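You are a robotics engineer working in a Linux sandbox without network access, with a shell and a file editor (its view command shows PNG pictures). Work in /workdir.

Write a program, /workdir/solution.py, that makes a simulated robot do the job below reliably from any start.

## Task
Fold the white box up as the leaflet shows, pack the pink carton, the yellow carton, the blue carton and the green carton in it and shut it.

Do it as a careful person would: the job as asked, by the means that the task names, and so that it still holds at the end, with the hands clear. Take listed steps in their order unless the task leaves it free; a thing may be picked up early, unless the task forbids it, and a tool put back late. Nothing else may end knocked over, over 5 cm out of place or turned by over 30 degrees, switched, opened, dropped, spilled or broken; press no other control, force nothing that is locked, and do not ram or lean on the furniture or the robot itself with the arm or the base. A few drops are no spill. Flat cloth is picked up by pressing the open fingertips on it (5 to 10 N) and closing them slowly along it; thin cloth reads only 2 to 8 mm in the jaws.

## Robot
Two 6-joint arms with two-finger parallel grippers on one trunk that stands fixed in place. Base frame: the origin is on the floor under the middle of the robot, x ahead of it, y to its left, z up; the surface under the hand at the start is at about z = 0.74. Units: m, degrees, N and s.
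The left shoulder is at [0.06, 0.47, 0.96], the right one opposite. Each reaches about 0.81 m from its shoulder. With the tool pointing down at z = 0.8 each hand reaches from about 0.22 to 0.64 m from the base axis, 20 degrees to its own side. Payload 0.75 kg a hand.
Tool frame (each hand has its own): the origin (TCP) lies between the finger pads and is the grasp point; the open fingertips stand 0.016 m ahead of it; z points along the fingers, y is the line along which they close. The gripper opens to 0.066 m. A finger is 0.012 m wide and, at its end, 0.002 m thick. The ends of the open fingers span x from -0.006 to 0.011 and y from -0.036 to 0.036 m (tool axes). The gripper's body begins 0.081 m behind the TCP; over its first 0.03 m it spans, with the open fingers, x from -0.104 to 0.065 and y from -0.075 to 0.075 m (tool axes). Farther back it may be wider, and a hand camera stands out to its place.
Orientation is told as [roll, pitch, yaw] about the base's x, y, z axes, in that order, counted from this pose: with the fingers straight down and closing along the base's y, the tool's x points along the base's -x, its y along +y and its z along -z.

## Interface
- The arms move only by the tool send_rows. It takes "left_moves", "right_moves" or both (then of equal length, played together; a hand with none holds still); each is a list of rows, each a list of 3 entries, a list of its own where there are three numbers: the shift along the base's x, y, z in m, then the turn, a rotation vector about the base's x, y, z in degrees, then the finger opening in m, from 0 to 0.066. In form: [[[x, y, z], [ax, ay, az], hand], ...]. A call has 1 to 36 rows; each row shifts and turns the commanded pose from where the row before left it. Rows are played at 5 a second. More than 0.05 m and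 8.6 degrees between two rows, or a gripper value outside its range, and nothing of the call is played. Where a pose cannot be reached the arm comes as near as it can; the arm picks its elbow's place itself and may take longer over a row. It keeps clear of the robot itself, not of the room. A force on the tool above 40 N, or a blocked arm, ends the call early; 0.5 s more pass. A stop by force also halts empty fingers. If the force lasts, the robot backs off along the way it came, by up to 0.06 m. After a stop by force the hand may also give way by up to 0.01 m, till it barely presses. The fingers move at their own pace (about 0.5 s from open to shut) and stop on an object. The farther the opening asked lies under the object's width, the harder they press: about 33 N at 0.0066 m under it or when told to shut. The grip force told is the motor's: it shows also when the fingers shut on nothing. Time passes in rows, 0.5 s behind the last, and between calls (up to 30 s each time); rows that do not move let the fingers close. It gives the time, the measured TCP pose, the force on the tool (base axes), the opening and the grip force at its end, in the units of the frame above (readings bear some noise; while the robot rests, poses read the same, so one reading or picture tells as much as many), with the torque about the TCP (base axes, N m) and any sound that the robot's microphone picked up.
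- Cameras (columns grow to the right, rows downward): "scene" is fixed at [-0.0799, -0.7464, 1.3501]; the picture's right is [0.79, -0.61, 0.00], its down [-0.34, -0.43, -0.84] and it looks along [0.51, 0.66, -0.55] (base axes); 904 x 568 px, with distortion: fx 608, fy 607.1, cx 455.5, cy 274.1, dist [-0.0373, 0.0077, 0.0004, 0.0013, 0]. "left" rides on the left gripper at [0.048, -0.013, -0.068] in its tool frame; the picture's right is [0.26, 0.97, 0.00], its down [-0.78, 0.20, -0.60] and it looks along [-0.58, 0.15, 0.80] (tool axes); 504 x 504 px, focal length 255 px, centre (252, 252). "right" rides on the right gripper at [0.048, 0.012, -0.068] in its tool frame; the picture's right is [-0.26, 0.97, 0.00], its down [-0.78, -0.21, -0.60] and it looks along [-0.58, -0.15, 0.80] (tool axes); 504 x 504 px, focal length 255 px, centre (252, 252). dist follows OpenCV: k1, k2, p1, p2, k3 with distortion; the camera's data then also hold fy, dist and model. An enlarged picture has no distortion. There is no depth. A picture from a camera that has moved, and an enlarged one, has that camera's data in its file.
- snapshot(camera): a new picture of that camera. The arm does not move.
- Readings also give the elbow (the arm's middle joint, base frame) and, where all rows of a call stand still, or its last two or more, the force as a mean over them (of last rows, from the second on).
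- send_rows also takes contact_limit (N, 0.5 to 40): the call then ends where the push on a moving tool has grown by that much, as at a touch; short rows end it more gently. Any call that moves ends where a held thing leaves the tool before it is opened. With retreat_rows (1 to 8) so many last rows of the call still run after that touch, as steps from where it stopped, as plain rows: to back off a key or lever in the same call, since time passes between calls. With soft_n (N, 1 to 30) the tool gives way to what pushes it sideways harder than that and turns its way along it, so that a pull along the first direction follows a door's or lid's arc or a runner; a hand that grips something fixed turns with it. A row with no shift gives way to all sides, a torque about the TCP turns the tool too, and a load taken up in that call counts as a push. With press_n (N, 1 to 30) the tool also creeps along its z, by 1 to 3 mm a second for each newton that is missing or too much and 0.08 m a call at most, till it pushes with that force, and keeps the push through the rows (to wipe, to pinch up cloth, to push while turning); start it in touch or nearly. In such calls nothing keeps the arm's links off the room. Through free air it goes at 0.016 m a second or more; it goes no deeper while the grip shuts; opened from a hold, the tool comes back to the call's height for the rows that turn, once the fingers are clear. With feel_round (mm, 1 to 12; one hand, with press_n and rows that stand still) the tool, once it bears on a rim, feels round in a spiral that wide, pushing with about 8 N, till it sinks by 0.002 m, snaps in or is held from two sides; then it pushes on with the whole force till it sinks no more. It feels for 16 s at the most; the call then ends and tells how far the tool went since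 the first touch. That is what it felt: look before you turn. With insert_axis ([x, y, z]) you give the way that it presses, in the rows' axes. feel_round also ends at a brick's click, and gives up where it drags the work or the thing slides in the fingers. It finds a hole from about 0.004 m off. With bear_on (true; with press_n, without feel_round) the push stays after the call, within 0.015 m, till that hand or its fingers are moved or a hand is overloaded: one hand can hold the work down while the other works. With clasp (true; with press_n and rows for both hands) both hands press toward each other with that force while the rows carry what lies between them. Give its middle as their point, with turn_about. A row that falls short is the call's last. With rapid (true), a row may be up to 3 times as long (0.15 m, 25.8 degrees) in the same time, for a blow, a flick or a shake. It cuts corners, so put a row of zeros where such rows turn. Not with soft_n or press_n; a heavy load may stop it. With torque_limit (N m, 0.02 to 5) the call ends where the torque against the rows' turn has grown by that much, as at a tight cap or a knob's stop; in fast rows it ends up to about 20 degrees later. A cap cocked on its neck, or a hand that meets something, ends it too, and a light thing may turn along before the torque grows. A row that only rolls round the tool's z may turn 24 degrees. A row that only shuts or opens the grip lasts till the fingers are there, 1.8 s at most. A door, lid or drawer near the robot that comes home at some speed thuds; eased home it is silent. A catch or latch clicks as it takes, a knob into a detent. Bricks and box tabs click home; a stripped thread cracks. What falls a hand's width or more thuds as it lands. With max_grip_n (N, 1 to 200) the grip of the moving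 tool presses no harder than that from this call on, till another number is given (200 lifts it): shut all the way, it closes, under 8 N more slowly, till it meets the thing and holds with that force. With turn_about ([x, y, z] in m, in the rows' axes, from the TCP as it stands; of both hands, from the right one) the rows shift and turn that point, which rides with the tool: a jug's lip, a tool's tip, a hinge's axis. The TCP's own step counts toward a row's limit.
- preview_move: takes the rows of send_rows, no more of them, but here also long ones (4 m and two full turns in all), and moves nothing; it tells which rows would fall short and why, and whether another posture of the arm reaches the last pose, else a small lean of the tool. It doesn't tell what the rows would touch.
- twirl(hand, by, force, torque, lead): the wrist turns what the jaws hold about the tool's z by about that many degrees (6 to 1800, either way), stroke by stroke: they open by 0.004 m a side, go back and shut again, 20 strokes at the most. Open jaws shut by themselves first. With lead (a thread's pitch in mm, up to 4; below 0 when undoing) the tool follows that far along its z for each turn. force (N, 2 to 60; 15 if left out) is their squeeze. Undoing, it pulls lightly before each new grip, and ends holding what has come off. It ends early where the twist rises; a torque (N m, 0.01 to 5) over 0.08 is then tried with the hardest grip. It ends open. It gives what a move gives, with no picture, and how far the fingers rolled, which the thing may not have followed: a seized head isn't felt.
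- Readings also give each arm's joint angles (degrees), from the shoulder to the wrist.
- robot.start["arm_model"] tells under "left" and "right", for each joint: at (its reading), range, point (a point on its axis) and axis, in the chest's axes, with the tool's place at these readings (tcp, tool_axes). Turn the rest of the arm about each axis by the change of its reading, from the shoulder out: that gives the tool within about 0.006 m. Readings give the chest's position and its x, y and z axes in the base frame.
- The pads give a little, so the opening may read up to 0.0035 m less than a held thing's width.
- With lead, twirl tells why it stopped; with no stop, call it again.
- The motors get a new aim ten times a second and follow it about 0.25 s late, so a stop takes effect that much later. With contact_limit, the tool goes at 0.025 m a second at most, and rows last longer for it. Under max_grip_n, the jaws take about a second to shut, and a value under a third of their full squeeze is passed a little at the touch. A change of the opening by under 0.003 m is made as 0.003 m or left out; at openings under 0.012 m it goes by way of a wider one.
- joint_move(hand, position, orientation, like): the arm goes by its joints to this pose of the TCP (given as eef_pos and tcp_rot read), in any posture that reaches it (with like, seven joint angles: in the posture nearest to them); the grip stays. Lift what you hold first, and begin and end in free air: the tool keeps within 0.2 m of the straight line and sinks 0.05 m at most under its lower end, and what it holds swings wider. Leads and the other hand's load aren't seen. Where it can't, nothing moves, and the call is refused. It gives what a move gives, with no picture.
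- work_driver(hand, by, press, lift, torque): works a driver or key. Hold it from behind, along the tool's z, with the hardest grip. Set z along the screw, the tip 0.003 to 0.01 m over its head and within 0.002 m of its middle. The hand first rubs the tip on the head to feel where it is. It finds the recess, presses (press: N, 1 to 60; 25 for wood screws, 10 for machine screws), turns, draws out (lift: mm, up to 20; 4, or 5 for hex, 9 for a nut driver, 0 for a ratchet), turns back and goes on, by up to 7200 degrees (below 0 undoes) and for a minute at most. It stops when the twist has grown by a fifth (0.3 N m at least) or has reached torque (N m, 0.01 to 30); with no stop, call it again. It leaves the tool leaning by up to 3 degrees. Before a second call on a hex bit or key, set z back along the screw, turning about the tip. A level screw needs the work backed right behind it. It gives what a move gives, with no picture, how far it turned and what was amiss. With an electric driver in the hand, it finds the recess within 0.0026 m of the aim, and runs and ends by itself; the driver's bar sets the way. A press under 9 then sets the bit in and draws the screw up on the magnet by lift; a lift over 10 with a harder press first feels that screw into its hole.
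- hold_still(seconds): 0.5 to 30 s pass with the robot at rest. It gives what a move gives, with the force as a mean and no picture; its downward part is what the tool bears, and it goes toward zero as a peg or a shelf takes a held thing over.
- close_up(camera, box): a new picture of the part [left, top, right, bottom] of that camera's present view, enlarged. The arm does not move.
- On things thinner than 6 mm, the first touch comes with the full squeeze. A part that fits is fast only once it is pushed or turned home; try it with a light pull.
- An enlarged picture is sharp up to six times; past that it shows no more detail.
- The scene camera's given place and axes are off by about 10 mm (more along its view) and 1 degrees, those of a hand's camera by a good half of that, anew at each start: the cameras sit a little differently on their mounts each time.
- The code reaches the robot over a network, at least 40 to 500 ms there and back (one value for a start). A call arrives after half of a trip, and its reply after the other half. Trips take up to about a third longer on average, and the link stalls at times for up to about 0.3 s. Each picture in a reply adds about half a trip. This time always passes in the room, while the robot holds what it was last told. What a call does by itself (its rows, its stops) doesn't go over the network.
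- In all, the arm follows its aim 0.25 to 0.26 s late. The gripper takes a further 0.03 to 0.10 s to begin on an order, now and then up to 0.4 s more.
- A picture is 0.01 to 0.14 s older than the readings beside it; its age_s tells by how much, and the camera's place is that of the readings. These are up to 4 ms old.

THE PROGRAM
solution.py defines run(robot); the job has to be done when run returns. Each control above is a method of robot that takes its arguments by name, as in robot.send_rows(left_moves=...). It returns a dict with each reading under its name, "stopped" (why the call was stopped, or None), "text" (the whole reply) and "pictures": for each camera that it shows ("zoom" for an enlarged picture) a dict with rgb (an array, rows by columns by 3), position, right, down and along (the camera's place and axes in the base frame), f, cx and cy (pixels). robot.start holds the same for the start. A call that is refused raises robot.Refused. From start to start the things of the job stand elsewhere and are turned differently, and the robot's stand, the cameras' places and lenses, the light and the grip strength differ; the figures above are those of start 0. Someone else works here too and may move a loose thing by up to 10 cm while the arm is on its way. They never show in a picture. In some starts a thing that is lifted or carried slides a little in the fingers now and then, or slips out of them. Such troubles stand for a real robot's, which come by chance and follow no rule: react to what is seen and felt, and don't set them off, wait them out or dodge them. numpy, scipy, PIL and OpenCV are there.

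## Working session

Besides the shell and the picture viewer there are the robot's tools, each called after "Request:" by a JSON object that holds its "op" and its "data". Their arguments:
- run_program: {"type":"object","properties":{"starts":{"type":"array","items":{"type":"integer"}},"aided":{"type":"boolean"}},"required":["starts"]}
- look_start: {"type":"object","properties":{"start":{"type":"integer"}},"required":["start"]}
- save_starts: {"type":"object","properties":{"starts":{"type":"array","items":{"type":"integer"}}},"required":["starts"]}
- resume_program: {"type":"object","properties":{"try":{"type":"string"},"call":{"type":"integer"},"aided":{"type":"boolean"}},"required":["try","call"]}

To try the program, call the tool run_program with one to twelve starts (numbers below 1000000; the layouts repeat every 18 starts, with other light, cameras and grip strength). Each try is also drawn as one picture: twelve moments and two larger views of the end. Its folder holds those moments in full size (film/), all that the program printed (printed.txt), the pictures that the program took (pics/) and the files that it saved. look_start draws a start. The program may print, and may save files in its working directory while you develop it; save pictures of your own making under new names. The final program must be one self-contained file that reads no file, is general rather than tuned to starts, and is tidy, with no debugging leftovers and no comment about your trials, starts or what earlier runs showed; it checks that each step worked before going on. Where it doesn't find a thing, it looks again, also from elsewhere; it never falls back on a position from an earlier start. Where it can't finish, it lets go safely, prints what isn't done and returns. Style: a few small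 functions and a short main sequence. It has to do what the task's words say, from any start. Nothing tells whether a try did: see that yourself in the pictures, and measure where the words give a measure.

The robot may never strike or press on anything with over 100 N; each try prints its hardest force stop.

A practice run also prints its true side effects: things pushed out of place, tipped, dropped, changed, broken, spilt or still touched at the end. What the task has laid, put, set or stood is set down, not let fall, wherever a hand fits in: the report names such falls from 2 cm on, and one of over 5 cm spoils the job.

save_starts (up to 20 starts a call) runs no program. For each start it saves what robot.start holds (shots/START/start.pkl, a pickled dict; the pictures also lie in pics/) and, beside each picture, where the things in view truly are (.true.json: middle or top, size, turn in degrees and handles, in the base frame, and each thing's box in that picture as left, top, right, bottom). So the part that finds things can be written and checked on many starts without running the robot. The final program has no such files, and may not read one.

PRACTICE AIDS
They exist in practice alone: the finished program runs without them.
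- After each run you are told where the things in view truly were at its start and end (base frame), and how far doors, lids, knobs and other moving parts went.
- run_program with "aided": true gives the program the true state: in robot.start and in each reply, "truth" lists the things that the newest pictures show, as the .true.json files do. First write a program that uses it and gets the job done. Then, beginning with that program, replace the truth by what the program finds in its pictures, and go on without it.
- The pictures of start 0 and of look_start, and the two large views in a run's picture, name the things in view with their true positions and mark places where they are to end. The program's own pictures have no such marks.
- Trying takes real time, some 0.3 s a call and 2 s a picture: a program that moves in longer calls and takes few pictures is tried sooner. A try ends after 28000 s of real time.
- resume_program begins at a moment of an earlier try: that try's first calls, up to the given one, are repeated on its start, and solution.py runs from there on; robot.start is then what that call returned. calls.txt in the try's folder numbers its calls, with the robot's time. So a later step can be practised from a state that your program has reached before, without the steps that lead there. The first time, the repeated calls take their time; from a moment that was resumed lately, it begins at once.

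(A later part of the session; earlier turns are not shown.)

View /workdir/runs/002_start0/pics/001_zoom.png

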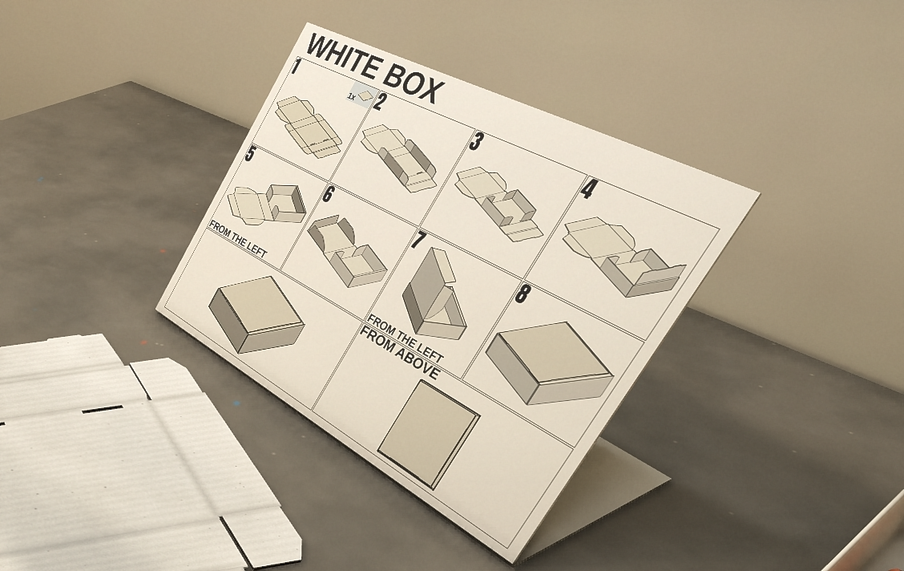

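View /workdir/runs/002_start0/pics/006_zoom.png

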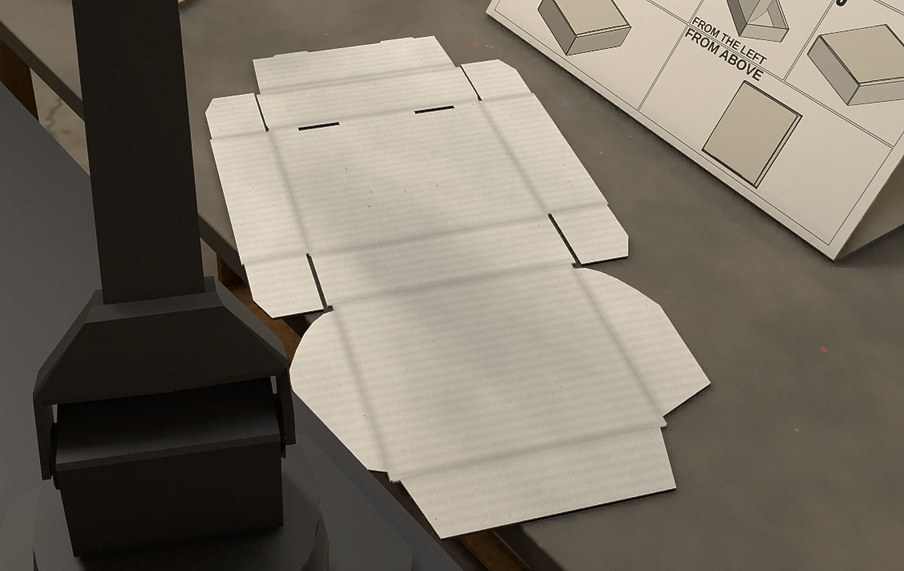

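View /workdir/runs/002_start0/pics/002_zoom.png

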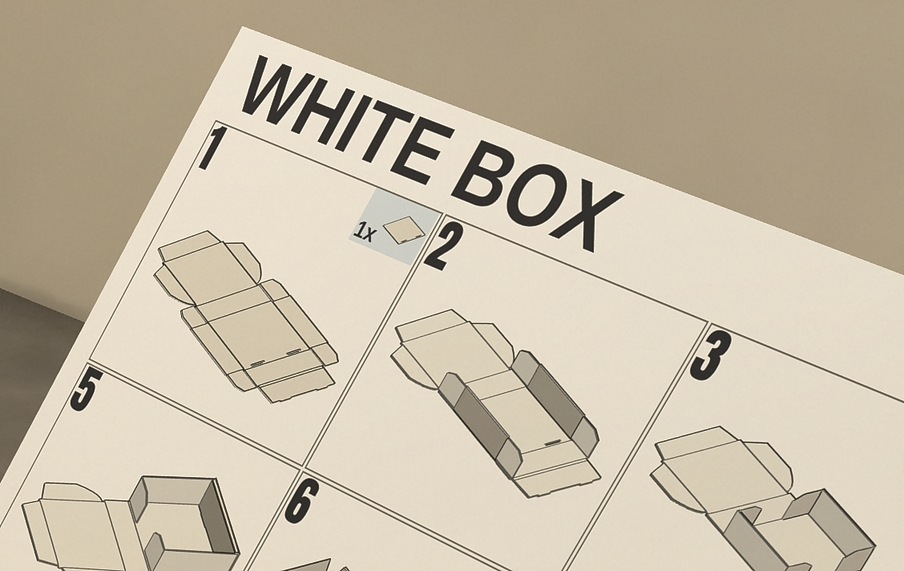

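View /workdir/runs/002_start0/pics/003_zoom.png

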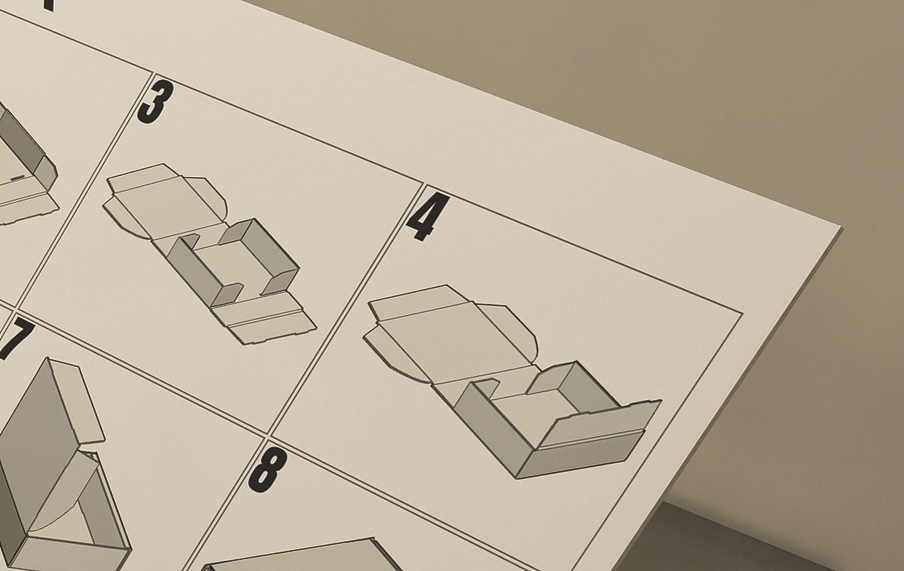

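View /workdir/runs/002_start0/pics/004_zoom.png

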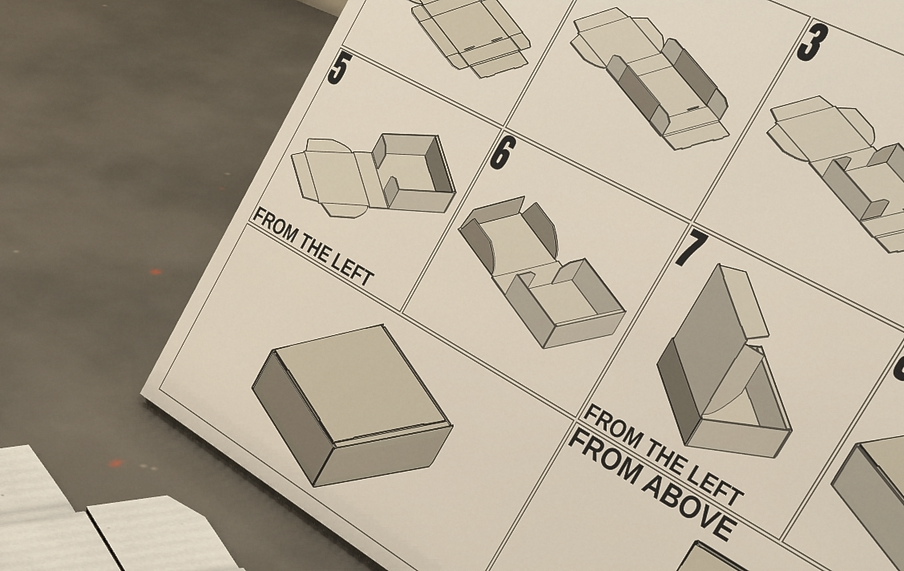

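View /workdir/runs/002_start0/pics/005_zoom.png

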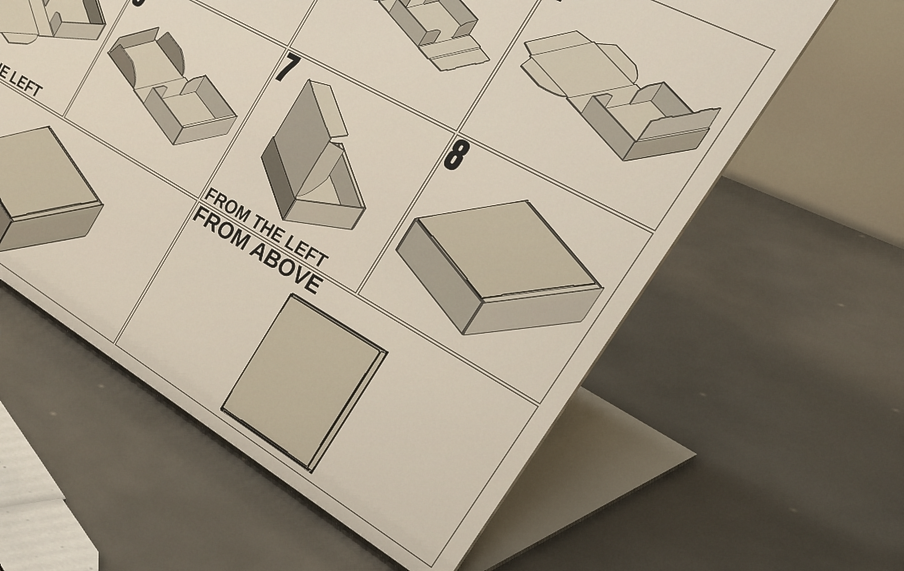

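```bash
cd /workdir; python3 - <<'EOF'
import json,glob,pickle
import numpy as np
from PIL import Image
for s in range(18):
    T={}
    for c in ('scene','left','right'):
        for t in json.load(open(f'/workdir/shots/{s}/pics/000_{c}.true.json'))['things']:
            T[t['name']]=t
    b=T['white box']; o=T.get('order board',{})
    d=pickle.load(open(f'shots/{s}/start.pkl','rb'))
    print(s,b['centre'],b['size'],b['yaw'],'board',o.get('centre'),o.get('yaw'),[ (T[n+' carton']['size']) for n in ('pink',) if n+' carton' in T], 'cam',d['pictures']['scene']['position'], d['chest position'])
    print('    ',[n for n in T if 'carton' not in n and 'white box' not in n and n!='order board'], [(n[:2],T[n]['centre'][:2],T[n]['yaw']) for n in T if 'carton' in n])
for k in range(3):
    im=Image.new('RGB',(904*2,568*3))
    for i in range(6):
        d=pickle.load(open(f'shots/{k*6+i}/start.pkl','rb'))
        im.paste(Image.fromarray(d['pictures']['scene']['rgb']),((i%2)*904,(i//2)*568))
    im.save(f'pics/sheet{k}.png')
EOF
```

```text
0 [0.432, -0.2, 0.741] [0.193, 0.163, 0.003] 156.0 board [0.499, 0.24, 0.744] -76.0 [[0.056, 0.038, 0.022]] cam [-0.0799 -0.7464  1.3501] [0.0001, 0.0001, 0.9601]
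     [] [('pi', [0.404, 0.241], -72.0), ('ye', [0.482, 0.21], -82.0), ('bl', [0.535, 0.275], -79.0), ('gr', [0.614, 0.244], -69.0)]
1 [0.271, -0.13, 0.741] [0.193, 0.163, 0.003] 179.0 board [0.417, 0.23, 0.744] 136.0 [[0.056, 0.038, 0.022]] cam [ 0.1105 -0.5941  1.621 ] [0.0, 0.0002, 0.9601]
     [] [('pi', [0.499, 0.279], 140.0), ('ye', [0.416, 0.265], 130.0), ('bl', [0.404, 0.181], 133.0), ('gr', [0.321, 0.168], 143.0)]
2 [0.368, -0.145, 0.741] [0.193, 0.163, 0.003] -179.0 board [0.414, 0.189, 0.744] 91.0 [[0.056, 0.038, 0.022]] cam [-0.3472  1.4981  2.1378] [-0.0001, 0.0001, 0.9601]
     [] [('pi', [0.506, 0.165], 95.0), ('ye', [0.438, 0.214], 85.0), ('bl', [0.37, 0.164], 88.0), ('gr', [0.302, 0.213], 98.0)]
3 [0.408, -0.158, 0.741] [0.193, 0.163, 0.003] 172.0 board [0.462, 0.233, 0.744] 45.0 [[0.056, 0.038, 0.022]] cam [ 0.035  -0.6591  1.5371] [-0.0, -0.0001, 0.9601]
     [] [('pi', [0.509, 0.15], 49.0), ('ye', [0.497, 0.233], 39.0), ('bl', [0.413, 0.247], 42.0), ('gr', [0.401, 0.33], 52.0)]
4 [0.386, -0.185, 0.741] [0.193, 0.163, 0.003] 176.0 board [0.437, 0.197, 0.744] 132.0 [[0.056, 0.038, 0.022]] cam [-0.1135  0.3835  1.4967] [-0.0001, 0.0, 0.9599]
     [] [('pi', [0.522, 0.24], 136.0), ('ye', [0.438, 0.232], 126.0), ('bl', [0.421, 0.149], 129.0), ('gr', [0.337, 0.14], 139.0)]
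5 [0.459, -0.268, 0.741] [0.193, 0.163, 0.003] 19.0 board None None [[0.056, 0.038, 0.022]] cam [ 0.166  -0.7026  1.5618] [-0.0, 0.0, 0.9599]
     [] [('pi', [0.532, 0.088], -11.0), ('ye', [0.597, 0.141], -21.0), ('gr', [0.632, 0.273], -8.0)]
6 [0.382, -0.172, 0.741] [0.193, 0.163, 0.003] 167.0 board [0.404, 0.21, 0.744] 5.0 [[0.056, 0.038, 0.022]] cam [ 0.0607 -0.6419  1.5823] [0.0002, 0.0, 0.9602]
     [] [('pi', [0.387, 0.116], 9.0), ('ye', [0.431, 0.188], -1.0), ('bl', [0.376, 0.252], 2.0), ('gr', [0.42, 0.323], 12.0)]
7 [0.288, -0.178, 0.741] [0.193, 0.163, 0.003] -165.0 board [0.377, 0.225, 0.744] -45.0 [[0.056, 0.038, 0.022]] cam [-0.274   0.7037  1.741 ] [0.0001, 0.0001, 0.9601]
     ['box leaflet'] [('pi', [0.294, 0.178], -41.0), ('ye', [0.378, 0.19], -51.0), ('bl', [0.391, 0.274], -48.0), ('gr', [0.474, 0.286], -38.0)]
8 [0.401, -0.199, 0.741] [0.193, 0.163, 0.003] 172.0 board [0.439, 0.175, 0.744] 127.0 [[0.056, 0.038, 0.022]] cam [-0.4475  0.4703  1.6093] [0.0001, -0.0001, 0.96]
     [] [('pi', [0.527, 0.21], 131.0), ('ye', [0.443, 0.209], 121.0), ('bl', [0.419, 0.128], 124.0), ('gr', [0.335, 0.126], 134.0)]
9 [0.271, -0.126, 0.741] [0.193, 0.163, 0.003] 163.0 board [0.423, 0.284, 0.744] 114.0 [[0.056, 0.038, 0.022]] cam [ 0.1039 -0.2829  1.7707] [-0.0001, 0.0, 0.96]
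     [] [('pi', [0.518, 0.299], 118.0), ('ye', [0.435, 0.316], 108.0), ('bl', [0.394, 0.243], 111.0), ('gr', [0.311, 0.261], 121.0)]
10 [0.31, -0.148, 0.741] [0.193, 0.163, 0.003] -167.0 board [0.49, 0.186, 0.744] 64.0 [[0.056, 0.038, 0.022]] cam [-0.232   0.3641  1.4495] [0.0002, 0.0001, 0.96]
     ['box leaflet'] [('pi', [0.562, 0.123], 68.0), ('ye', [0.523, 0.198], 58.0), ('bl', [0.44, 0.183], 61.0), ('gr', [0.401, 0.258], 71.0)]
11 [0.324, -0.144, 0.741] [0.193, 0.163, 0.003] -169.0 board [0.399, 0.171, 0.744] -88.0 [[0.056, 0.038, 0.022]] cam [-0.1088  0.3598  1.4991] [0.0, 0.0002, 0.9602]
     ['box leaflet'] [('pi', [0.306, 0.193], -84.0), ('ye', [0.376, 0.146], -94.0), ('bl', [0.442, 0.198], -91.0), ('gr', [0.512, 0.15], -81.0)]
12 [0.391, -0.272, 0.741] [0.193, 0.163, 0.003] -170.0 board None None [[0.056, 0.038, 0.022]] cam [-0.1572  0.2874  1.3532] [-0.0001, -0.0, 0.96]
     [] [('pi', [0.608, 0.052], 94.0), ('ye', [0.54, 0.103], 84.0), ('bl', [0.472, 0.053], 87.0), ('gr', [0.404, 0.103], 97.0)]
13 [0.339, -0.235, 0.741] [0.193, 0.163, 0.003] -179.0 board [0.533, 0.176, 0.744] 25.0 [[0.056, 0.038, 0.022]] cam [-0.0132 -0.7869  1.4479] [-0.0001, -0.0, 0.9599]
     [] [('pi', [0.549, 0.082], 29.0), ('ye', [0.566, 0.164], 19.0), ('bl', [0.492, 0.205], 22.0), ('gr', [0.509, 0.288], 32.0)]
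14 [0.281, -0.232, 0.741] [0.193, 0.163, 0.003] 174.0 board [0.32, 0.178, 0.744] 2.0 [[0.056, 0.038, 0.022]] cam [ 0.067  -0.1891  1.8085] [0.0001, -0.0, 0.96]
     ['box leaflet'] [('pi', [0.298, 0.085], 6.0), ('ye', [0.346, 0.155], -4.0), ('bl', [0.294, 0.221], -1.0), ('gr', [0.342, 0.291], 9.0)]
15 [0.394, -0.181, 0.741] [0.193, 0.163, 0.003] -177.0 board [0.486, 0.212, 0.744] 111.0 [[0.056, 0.038, 0.022]] cam [ 0.119  -0.7109  1.5311] [0.0001, -0.0001, 0.9601]
     [] [('pi', [0.581, 0.222], 115.0), ('ye', [0.499, 0.244], 105.0), ('bl', [0.454, 0.173], 108.0), ('gr', [0.372, 0.195], 118.0)]
16 [0.451, -0.238, 0.741] [0.193, 0.163, 0.003] 158.0 board [0.49, 0.187, 0.744] 109.0 [[0.056, 0.038, 0.022]] cam [ 0.321  -0.6767  1.6349] [-0.0, -0.0001, 0.9598]
     [] [('pi', [0.585, 0.193], 113.0), ('ye', [0.505, 0.219], 103.0), ('bl', [0.457, 0.149], 106.0), ('gr', [0.376, 0.174], 116.0)]
17 [0.42, -0.116, 0.741] [0.193, 0.163, 0.003] 164.0 board None None [[0.056, 0.038, 0.022]] cam [ 0.2607 -0.596   1.6137] [0.0001, 0.0, 0.96]
     [] [('pi', [0.524, 0.198], -60.0), ('ye', [0.607, 0.183], -70.0), ('bl', [0.646, 0.258], -67.0), ('gr', [0.729, 0.243], -57.0)]
```

View /workdir/pics/sheet0.png

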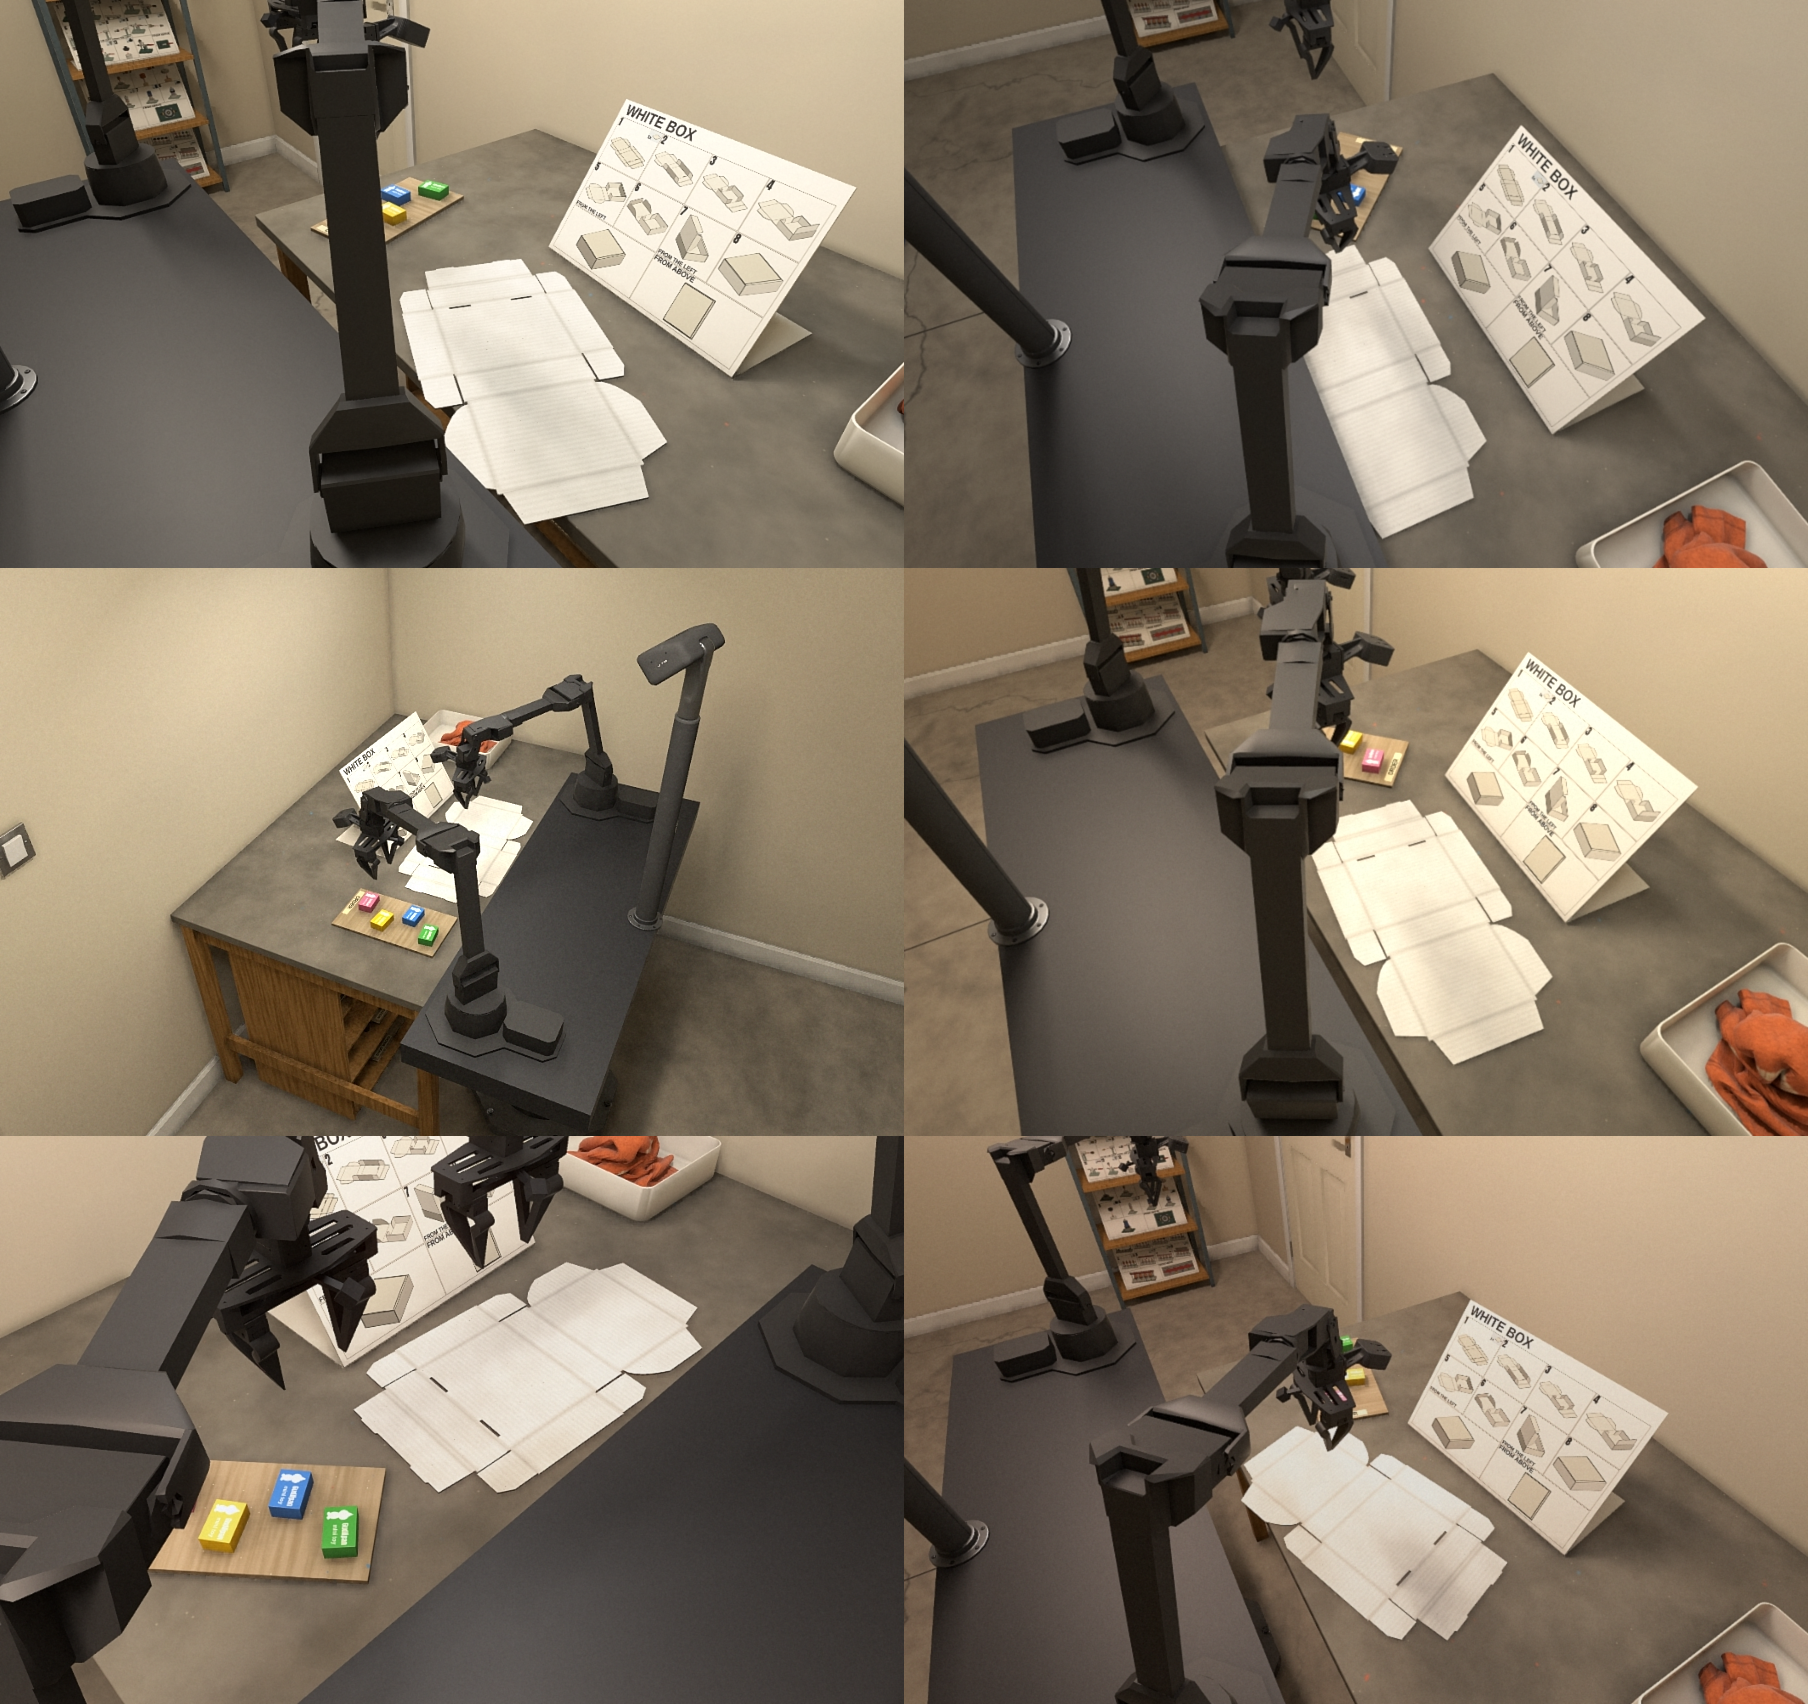

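View /workdir/pics/sheet1.png

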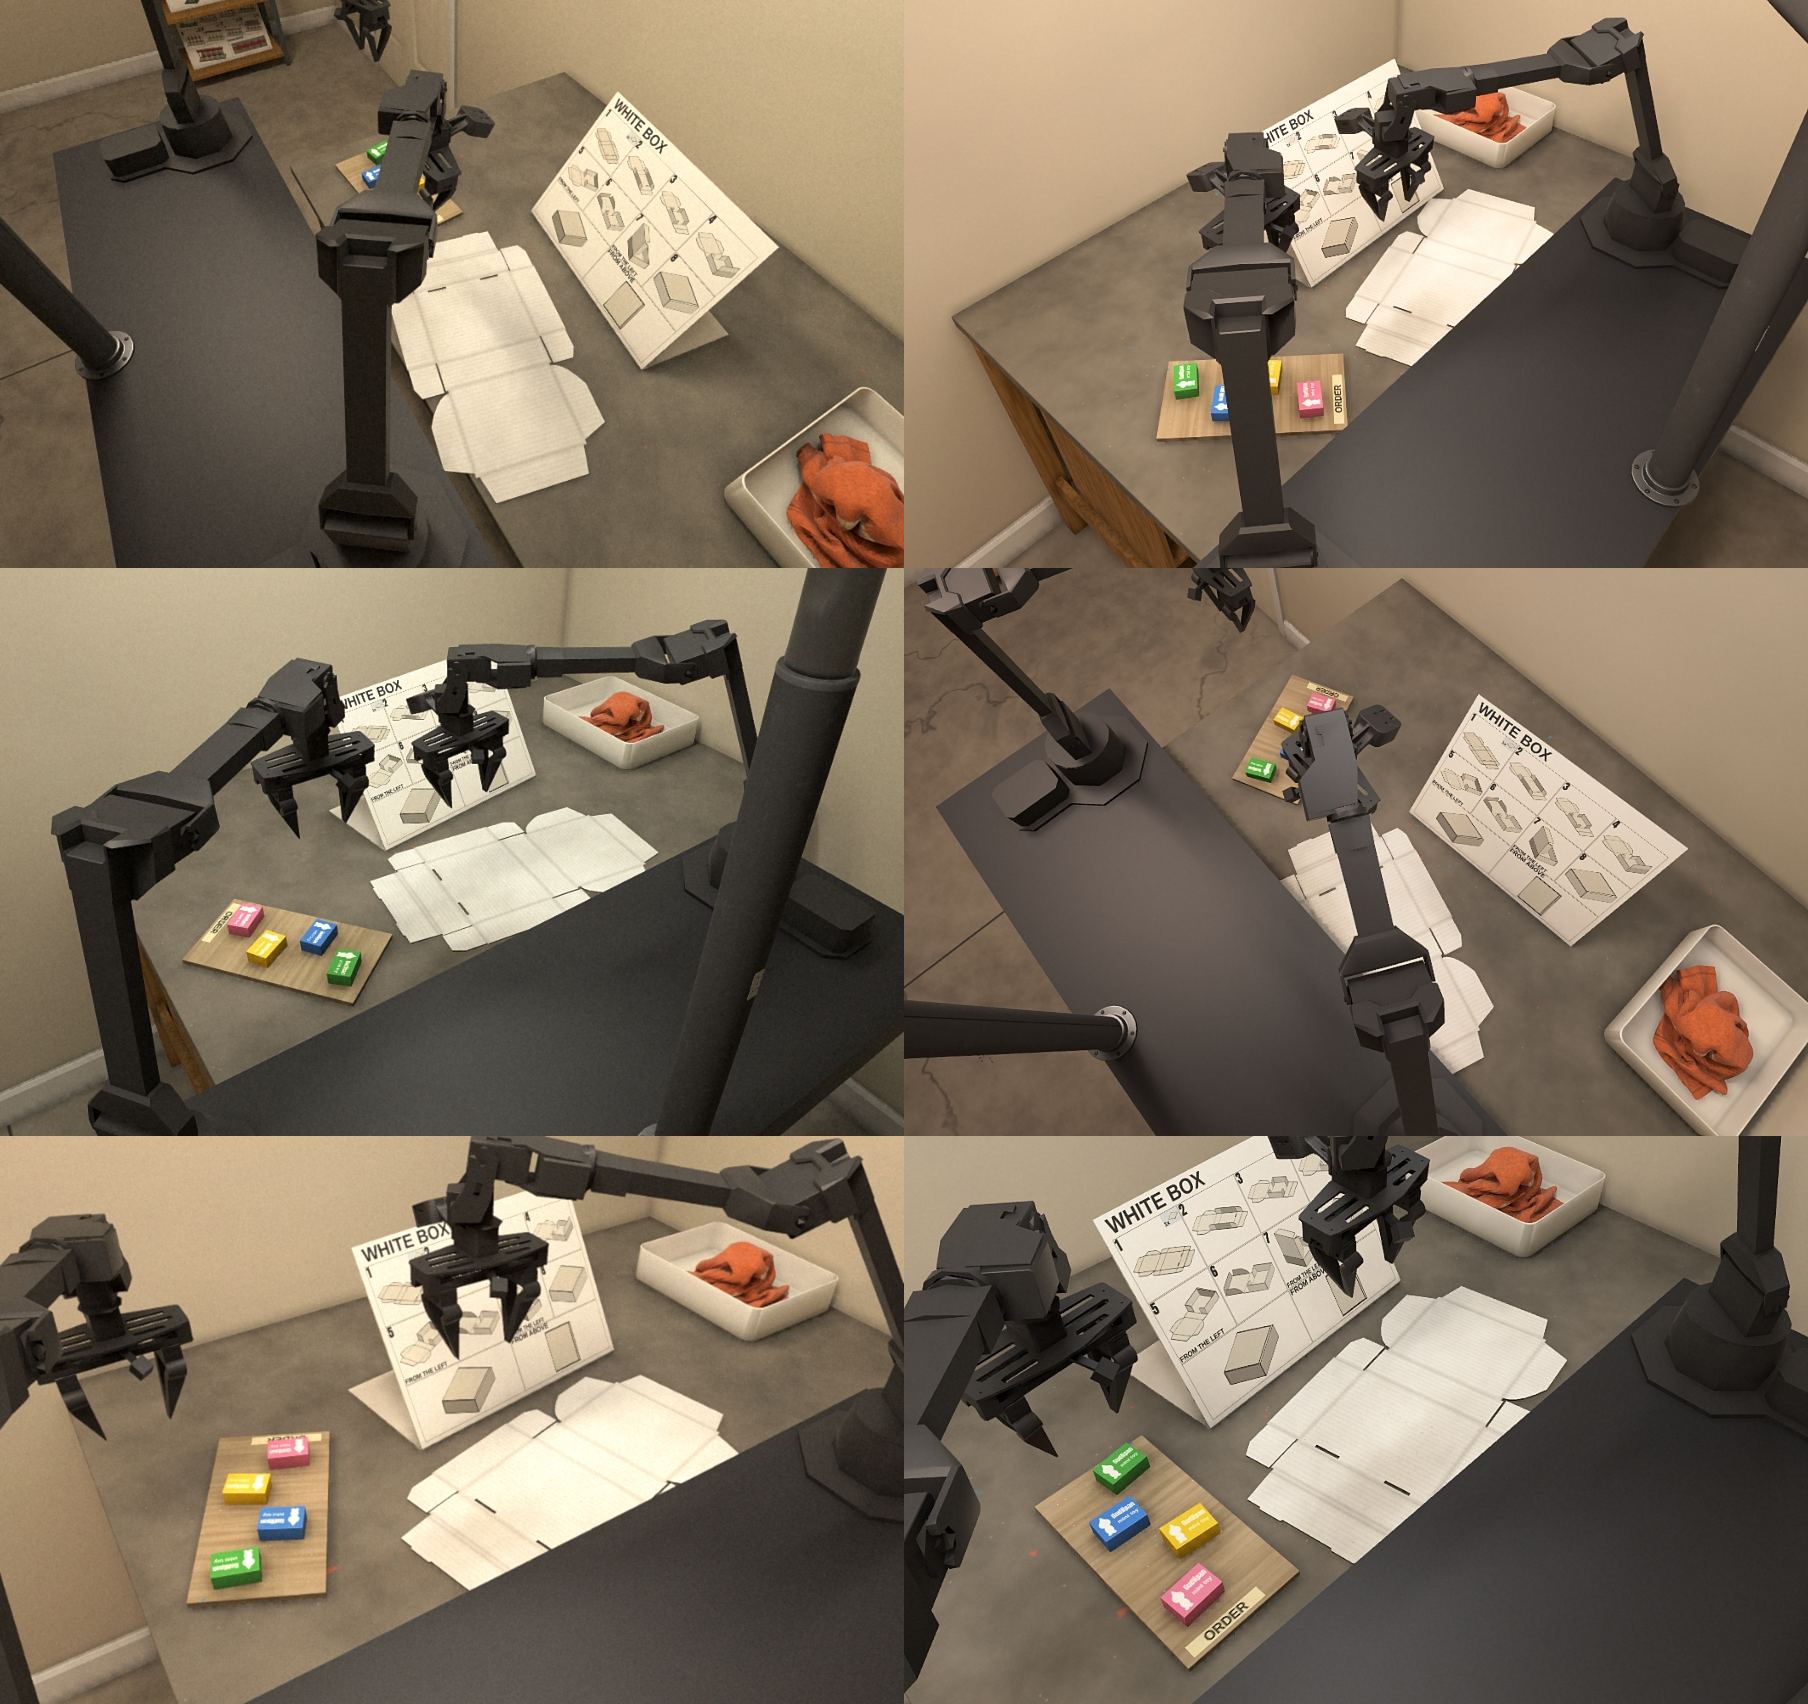

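View /workdir/pics/sheet2.png

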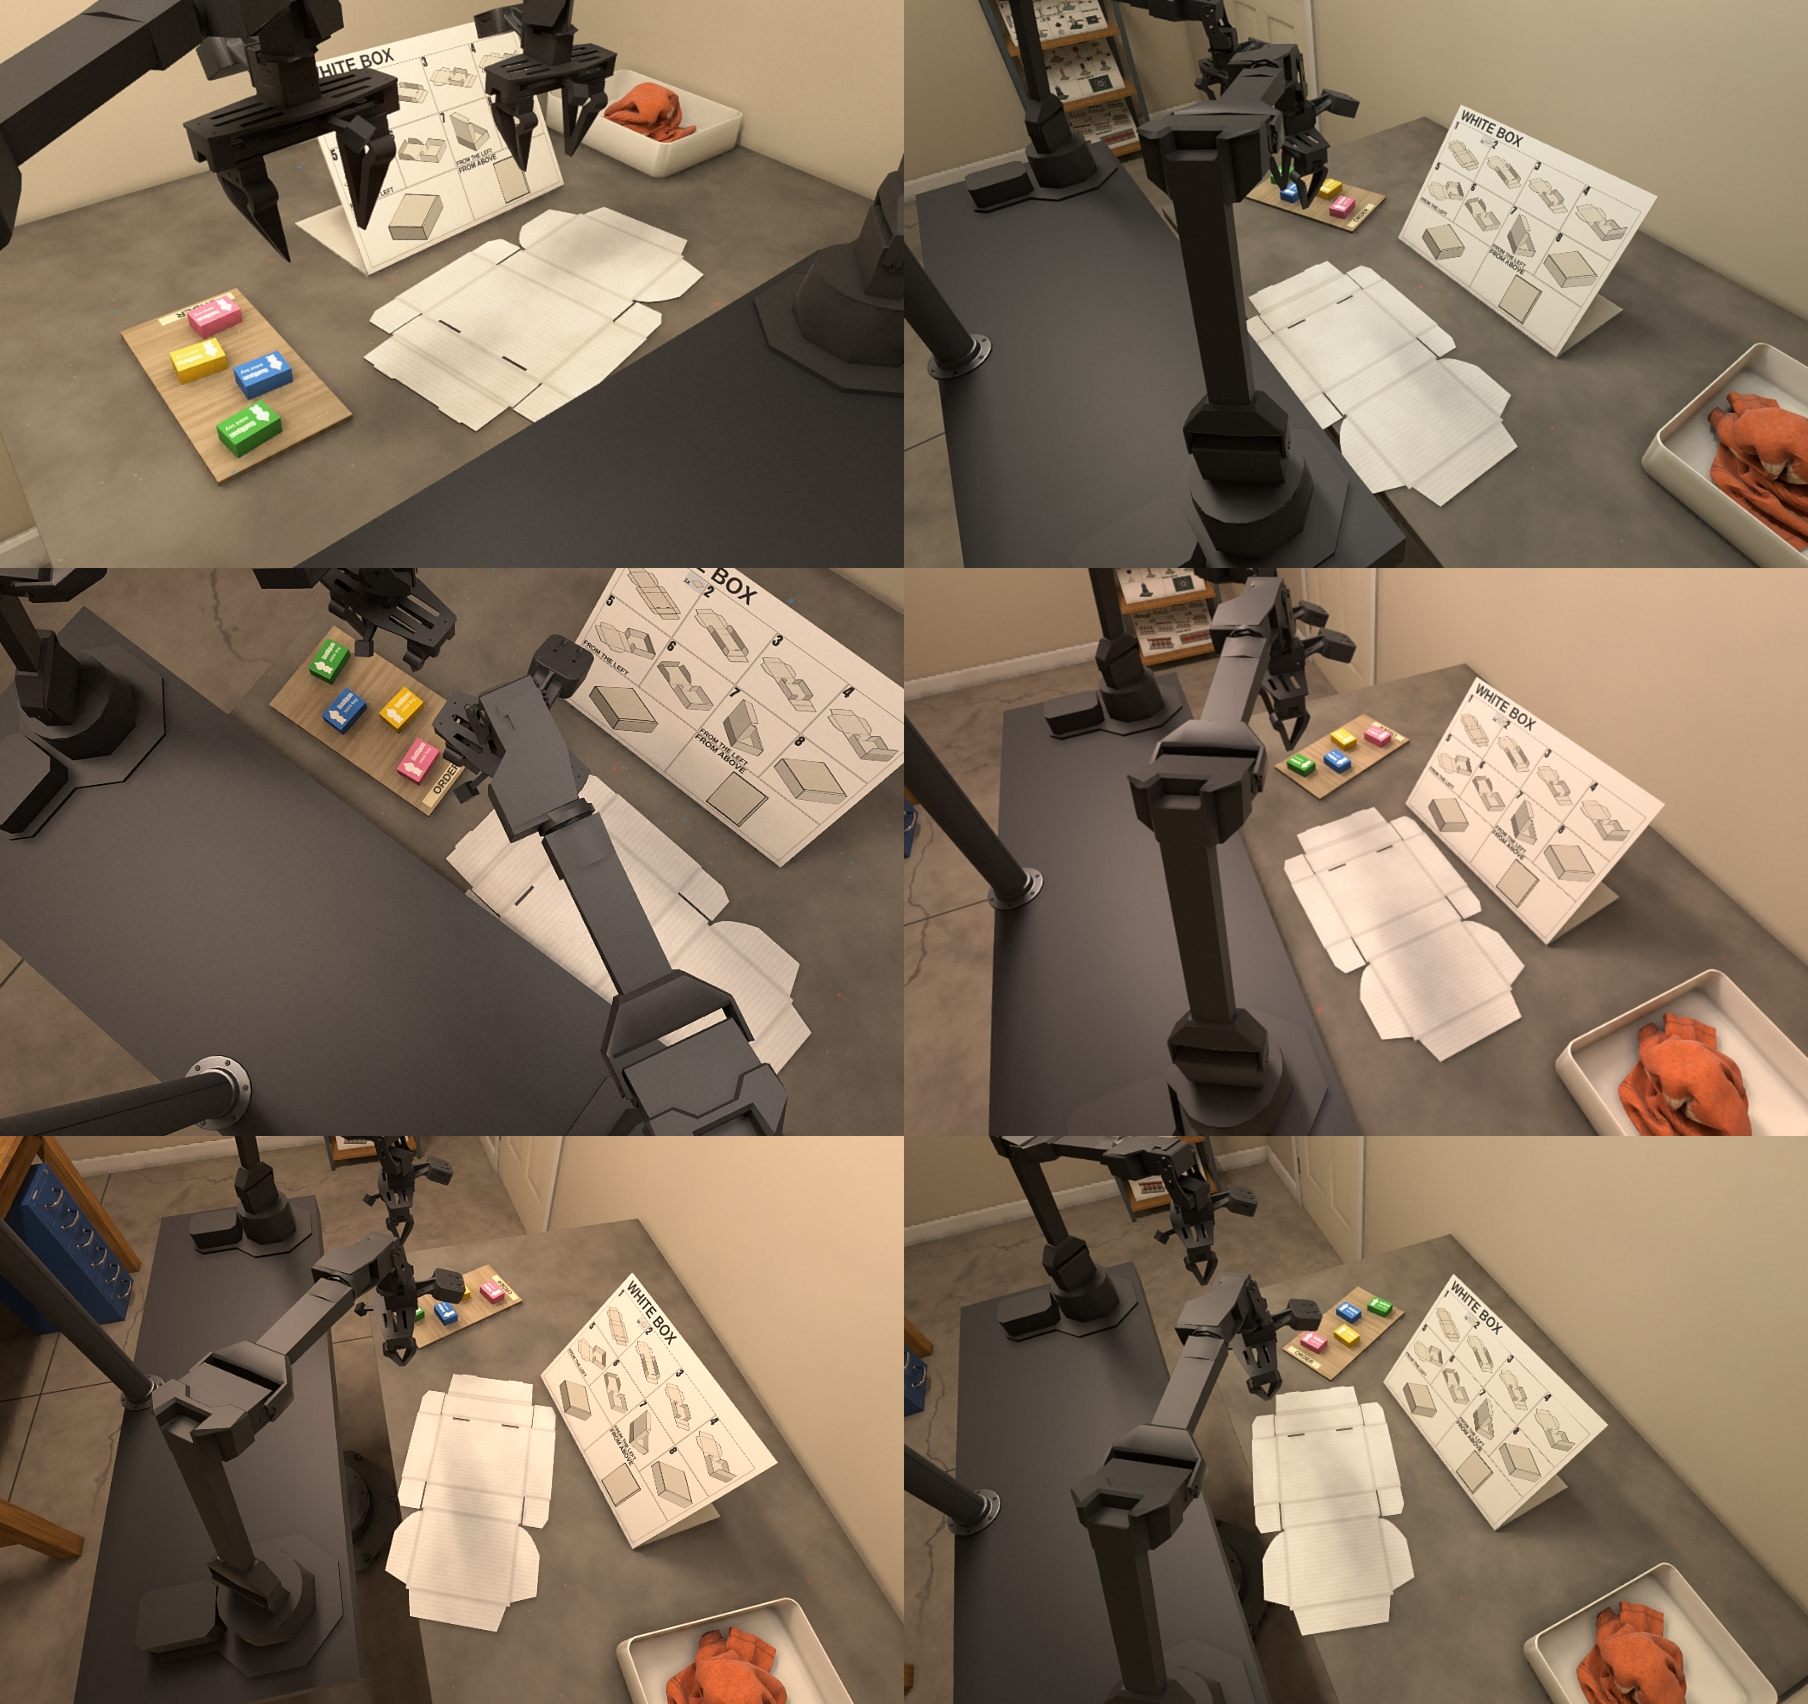

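```bash
cd /workdir; mkdir -p dev; cat > dev/geo.py <<'EOF'
import json,glob,pickle
import numpy as np
from collections import defaultdict
acc=defaultdict(lambda: defaultdict(list))
for s in range(18):
    T={}
    for c in ('scene','left','right'):
        for t in json.load(open(f'/workdir/shots/{s}/pics/000_{c}.true.json'))['things']:
            T[t['name']]=t
    b=T['white box']; a=np.radians(b['yaw'])
    R=np.array([[np.cos(a),-np.sin(a),0],[np.sin(a),np.cos(a),0],[0,0,1]]); c=np.array(b['centre'])
    for n,t in T.items():
        if n.startswith('white box '):
            for k in ('centre','pivot','top'):
                if k in t: acc[n][k].append((np.array(t[k])-c)@R)
            if 'handles' in t: acc[n]['handle'].append((np.array(t['handles'][0])-c)@R)
            if 'axis' in t: acc[n]['axis'].append((np.array(t['axis']))@R/1000)
        if n=='box leaflet': print(s,t,(np.array(t['centre'])-c)@R)
np.set_printoptions(precision=1,suppress=True)
for n in sorted(acc):
    print(n,{k:(np.mean(v,0)*1000).round(1).tolist() for k,v in acc[n].items()},len(acc[n].get('centre',[])))
EOF
python3 dev/geo.py; cat runs/002_start0/pics/006_zoom.json; which gcc g++ cc clang; python3 -c "
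import scipy,cv2,numpy,PIL; print(scipy.__version__,cv2.__version__,numpy.__version__,PIL.__version__)
import pkgutil; print([m.name for m in pkgutil.iter_modules() if 'site-packages' in str(m.module_finder)])"
```

```text
7 {'name': 'box leaflet', 'centre': [0.582, -0.233, 0.873], 'size': [0.42, 0.193, 0.265], 'yaw': -90.0, 'tilt': 0, 'foot_top_z': [0.74, 1.005], 'box': [30, 209, 378, 494]} [-0.26974715  0.12921872  0.132     ]
10 {'name': 'box leaflet', 'centre': [0.609, -0.245, 0.873], 'size': [0.42, 0.193, 0.265], 'yaw': -83.0, 'tilt': 0, 'foot_top_z': [0.74, 1.005], 'box': [42, 224, 356, 504]} [-0.2695164   0.16177426  0.132     ]
11 {'name': 'box leaflet', 'centre': [0.616, -0.176, 0.873], 'size': [0.42, 0.193, 0.265], 'yaw': -84.0, 'tilt': 0, 'foot_top_z': [0.74, 1.005], 'box': [112, 205, 428, 440]} [-0.28052925  0.0871283   0.132     ]
14 {'name': 'box leaflet', 'centre': [0.595, -0.21, 0.873], 'size': [0.42, 0.193, 0.265], 'yaw': -93.0, 'tilt': 0, 'foot_top_z': [0.74, 1.005], 'box': [75, 247, 361, 461]} [-0.30998025 -0.05470142  0.132     ]
white box back wall {'centre': [0.2, 108.3, 0.0], 'pivot': [0.1, 81.6, 0.0], 'axis': [1.0, -0.0, 0.0]} 18
white box front wall {'centre': [0.1, -108.3, 0.0], 'pivot': [0.0, -81.7, 0.0], 'axis': [-1.0, 0.0, 0.0]} 18
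white box inner wall {'centre': [0.0, -167.5, 0.0], 'pivot': [0.0, -141.5, 0.0], 'handle': [0.0, -185.7, 0.0], 'axis': [-1.0, 0.0, 0.0]} 17
white box inside {'top': [0.0, 1.7, 2.0]} 0
white box left back ear {'centre': [-123.4, 107.1, 0.0], 'pivot': [-124.0, 77.7, 0.0], 'handle': [-113.1, 129.5, 0.0], 'axis': [1.0, 0.0, 0.0]} 7
white box left front ear {'centre': [-122.8, -107.5, 0.0], 'pivot': [-123.8, -78.3, 0.0], 'handle': [-112.4, -130.2, 0.0], 'axis': [-1.0, 0.0, 0.0]} 18
white box left lid wing {'centre': [-113.5, 214.2, 0.0], 'pivot': [-92.4, 211.4, 0.0], 'handle': [-129.6, 226.4, 0.0], 'axis': [-0.0, 1.0, 0.0]} 2
white box left side {'centre': [-123.0, -0.1, 0.0], 'pivot': [-96.3, -0.1, 0.0], 'axis': [0.0, 1.0, 0.0]} 16
white box lid {'centre': [-1.5, 211.0, 0.0], 'pivot': [-1.3, 134.9, 0.0], 'axis': [1.0, 0.0, 0.0]} 2
white box lid flap {'centre': [-2.3, 309.6, 0.0], 'pivot': [-2.5, 287.5, 0.0], 'handle': [-2.5, 324.5, 0.0], 'axis': [1.0, 0.0, 0.0]} 1
white box right back ear {'centre': [123.2, 107.4, 0.0], 'pivot': [124.0, 78.0, 0.0], 'handle': [119.1, 130.0, 0.0], 'axis': [1.0, -0.0, 0.0]} 12
white box right front ear {'centre': [122.9, -107.8, 0.0], 'pivot': [123.8, -78.5, 0.0], 'handle': [118.6, -130.5, 0.0], 'axis': [-1.0, 0.0, 0.0]} 13
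white box right lid wing {'centre': [112.6, 214.3, 0.0], 'pivot': [92.1, 211.3, 0.0], 'handle': [129.2, 226.5, 0.0], 'axis': [0.0, -1.0, 0.0]} 4
white box right side {'centre': [123.0, 0.0, 0.0], 'pivot': [96.6, -0.0, 0.0], 'axis': [-0.0, -1.0, 0.0]} 17
white box wall top {'centre': [-0.0, -138.3, 0.0], 'pivot': [-0.1, -134.6, 0.0], 'axis': [-1.0, 0.0, 0.0]} 17
{"position": [-0.0799, -0.7464, 1.3501], "right": [0.7907, -0.6121, 0.0], "down": [-0.3364, -0.4345, -0.8355], "along": [0.5115, 0.6607, -0.5495], "f": 1143.8, "cx": 310.5, "cy": 64.5, "age_s": 0.083}1.16.1 4.12.0 2.3.5 12.3.0
['OpenGL', 'PIL', 'absl', 'etils', 'fsspec', 'glfw', 'importlib_resources', 'mujoco', 'numpy', 'scipy', 'typing_extensions', 'zipp']which: no gcc in (/usr/local/sbin:/usr/local/bin:/usr/sbin:/usr/bin:/sbin:/bin)
which: no g++ in (/usr/local/sbin:/usr/local/bin:/usr/sbin:/usr/bin:/sbin:/bin)
which: no cc in (/usr/local/sbin:/usr/local/bin:/usr/sbin:/usr/bin:/sbin:/bin)
which: no clang in (/usr/local/sbin:/usr/local/bin:/usr/sbin:/usr/bin:/sbin:/bin)
```

```bash
cd /workdir; cat > solution.py <<'EOF'
import numpy as np
def run(robot):
    for box in ([345,140,720,380],[345,230,560,370],[480,115,710,270],[190,20,400,260],[420,0,590,150]):
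        r=robot.close_up(camera="scene", box=box)
    r=robot.send_rows(right_moves=[[[0.01,-0.02,-0.01],[0,0,0],0.066]]*8)
    print(r['text']); print(list(r.keys()), list(r['pictures'].keys()))
    r=robot.hold_still(seconds=0.5)
    print(r['text']); print(list(r.keys()), list(r['pictures'].keys()))
    r=robot.snapshot(camera='right')
    print(r['text']); print(list(r.keys()), list(r['pictures'].keys()))
    r=robot.preview_move(right_moves=[[[0.6,-0.02,-0.01],[0,0,0],0.066]])
    print(r['text']); print(list(r.keys()), list(r['pictures'].keys()))
EOF
python3 -c "
import mujoco; print(mujoco.__version__)"; for g in osmesa egl; do MUJOCO_GL=$g python3 -c "
import mujoco
m=mujoco.MjModel.from_xml_string('<mujoco><worldbody><geom size=\"1\"/></worldbody></mujoco>')
r=mujoco.Renderer(m,100,100); print('ok')" 2>&1 | tail -1; done
```

```text
3.10.0
AttributeError: 'NoneType' object has no attribute 'glGetError'
AttributeError: 'NoneType' object has no attribute 'eglQueryString'
```

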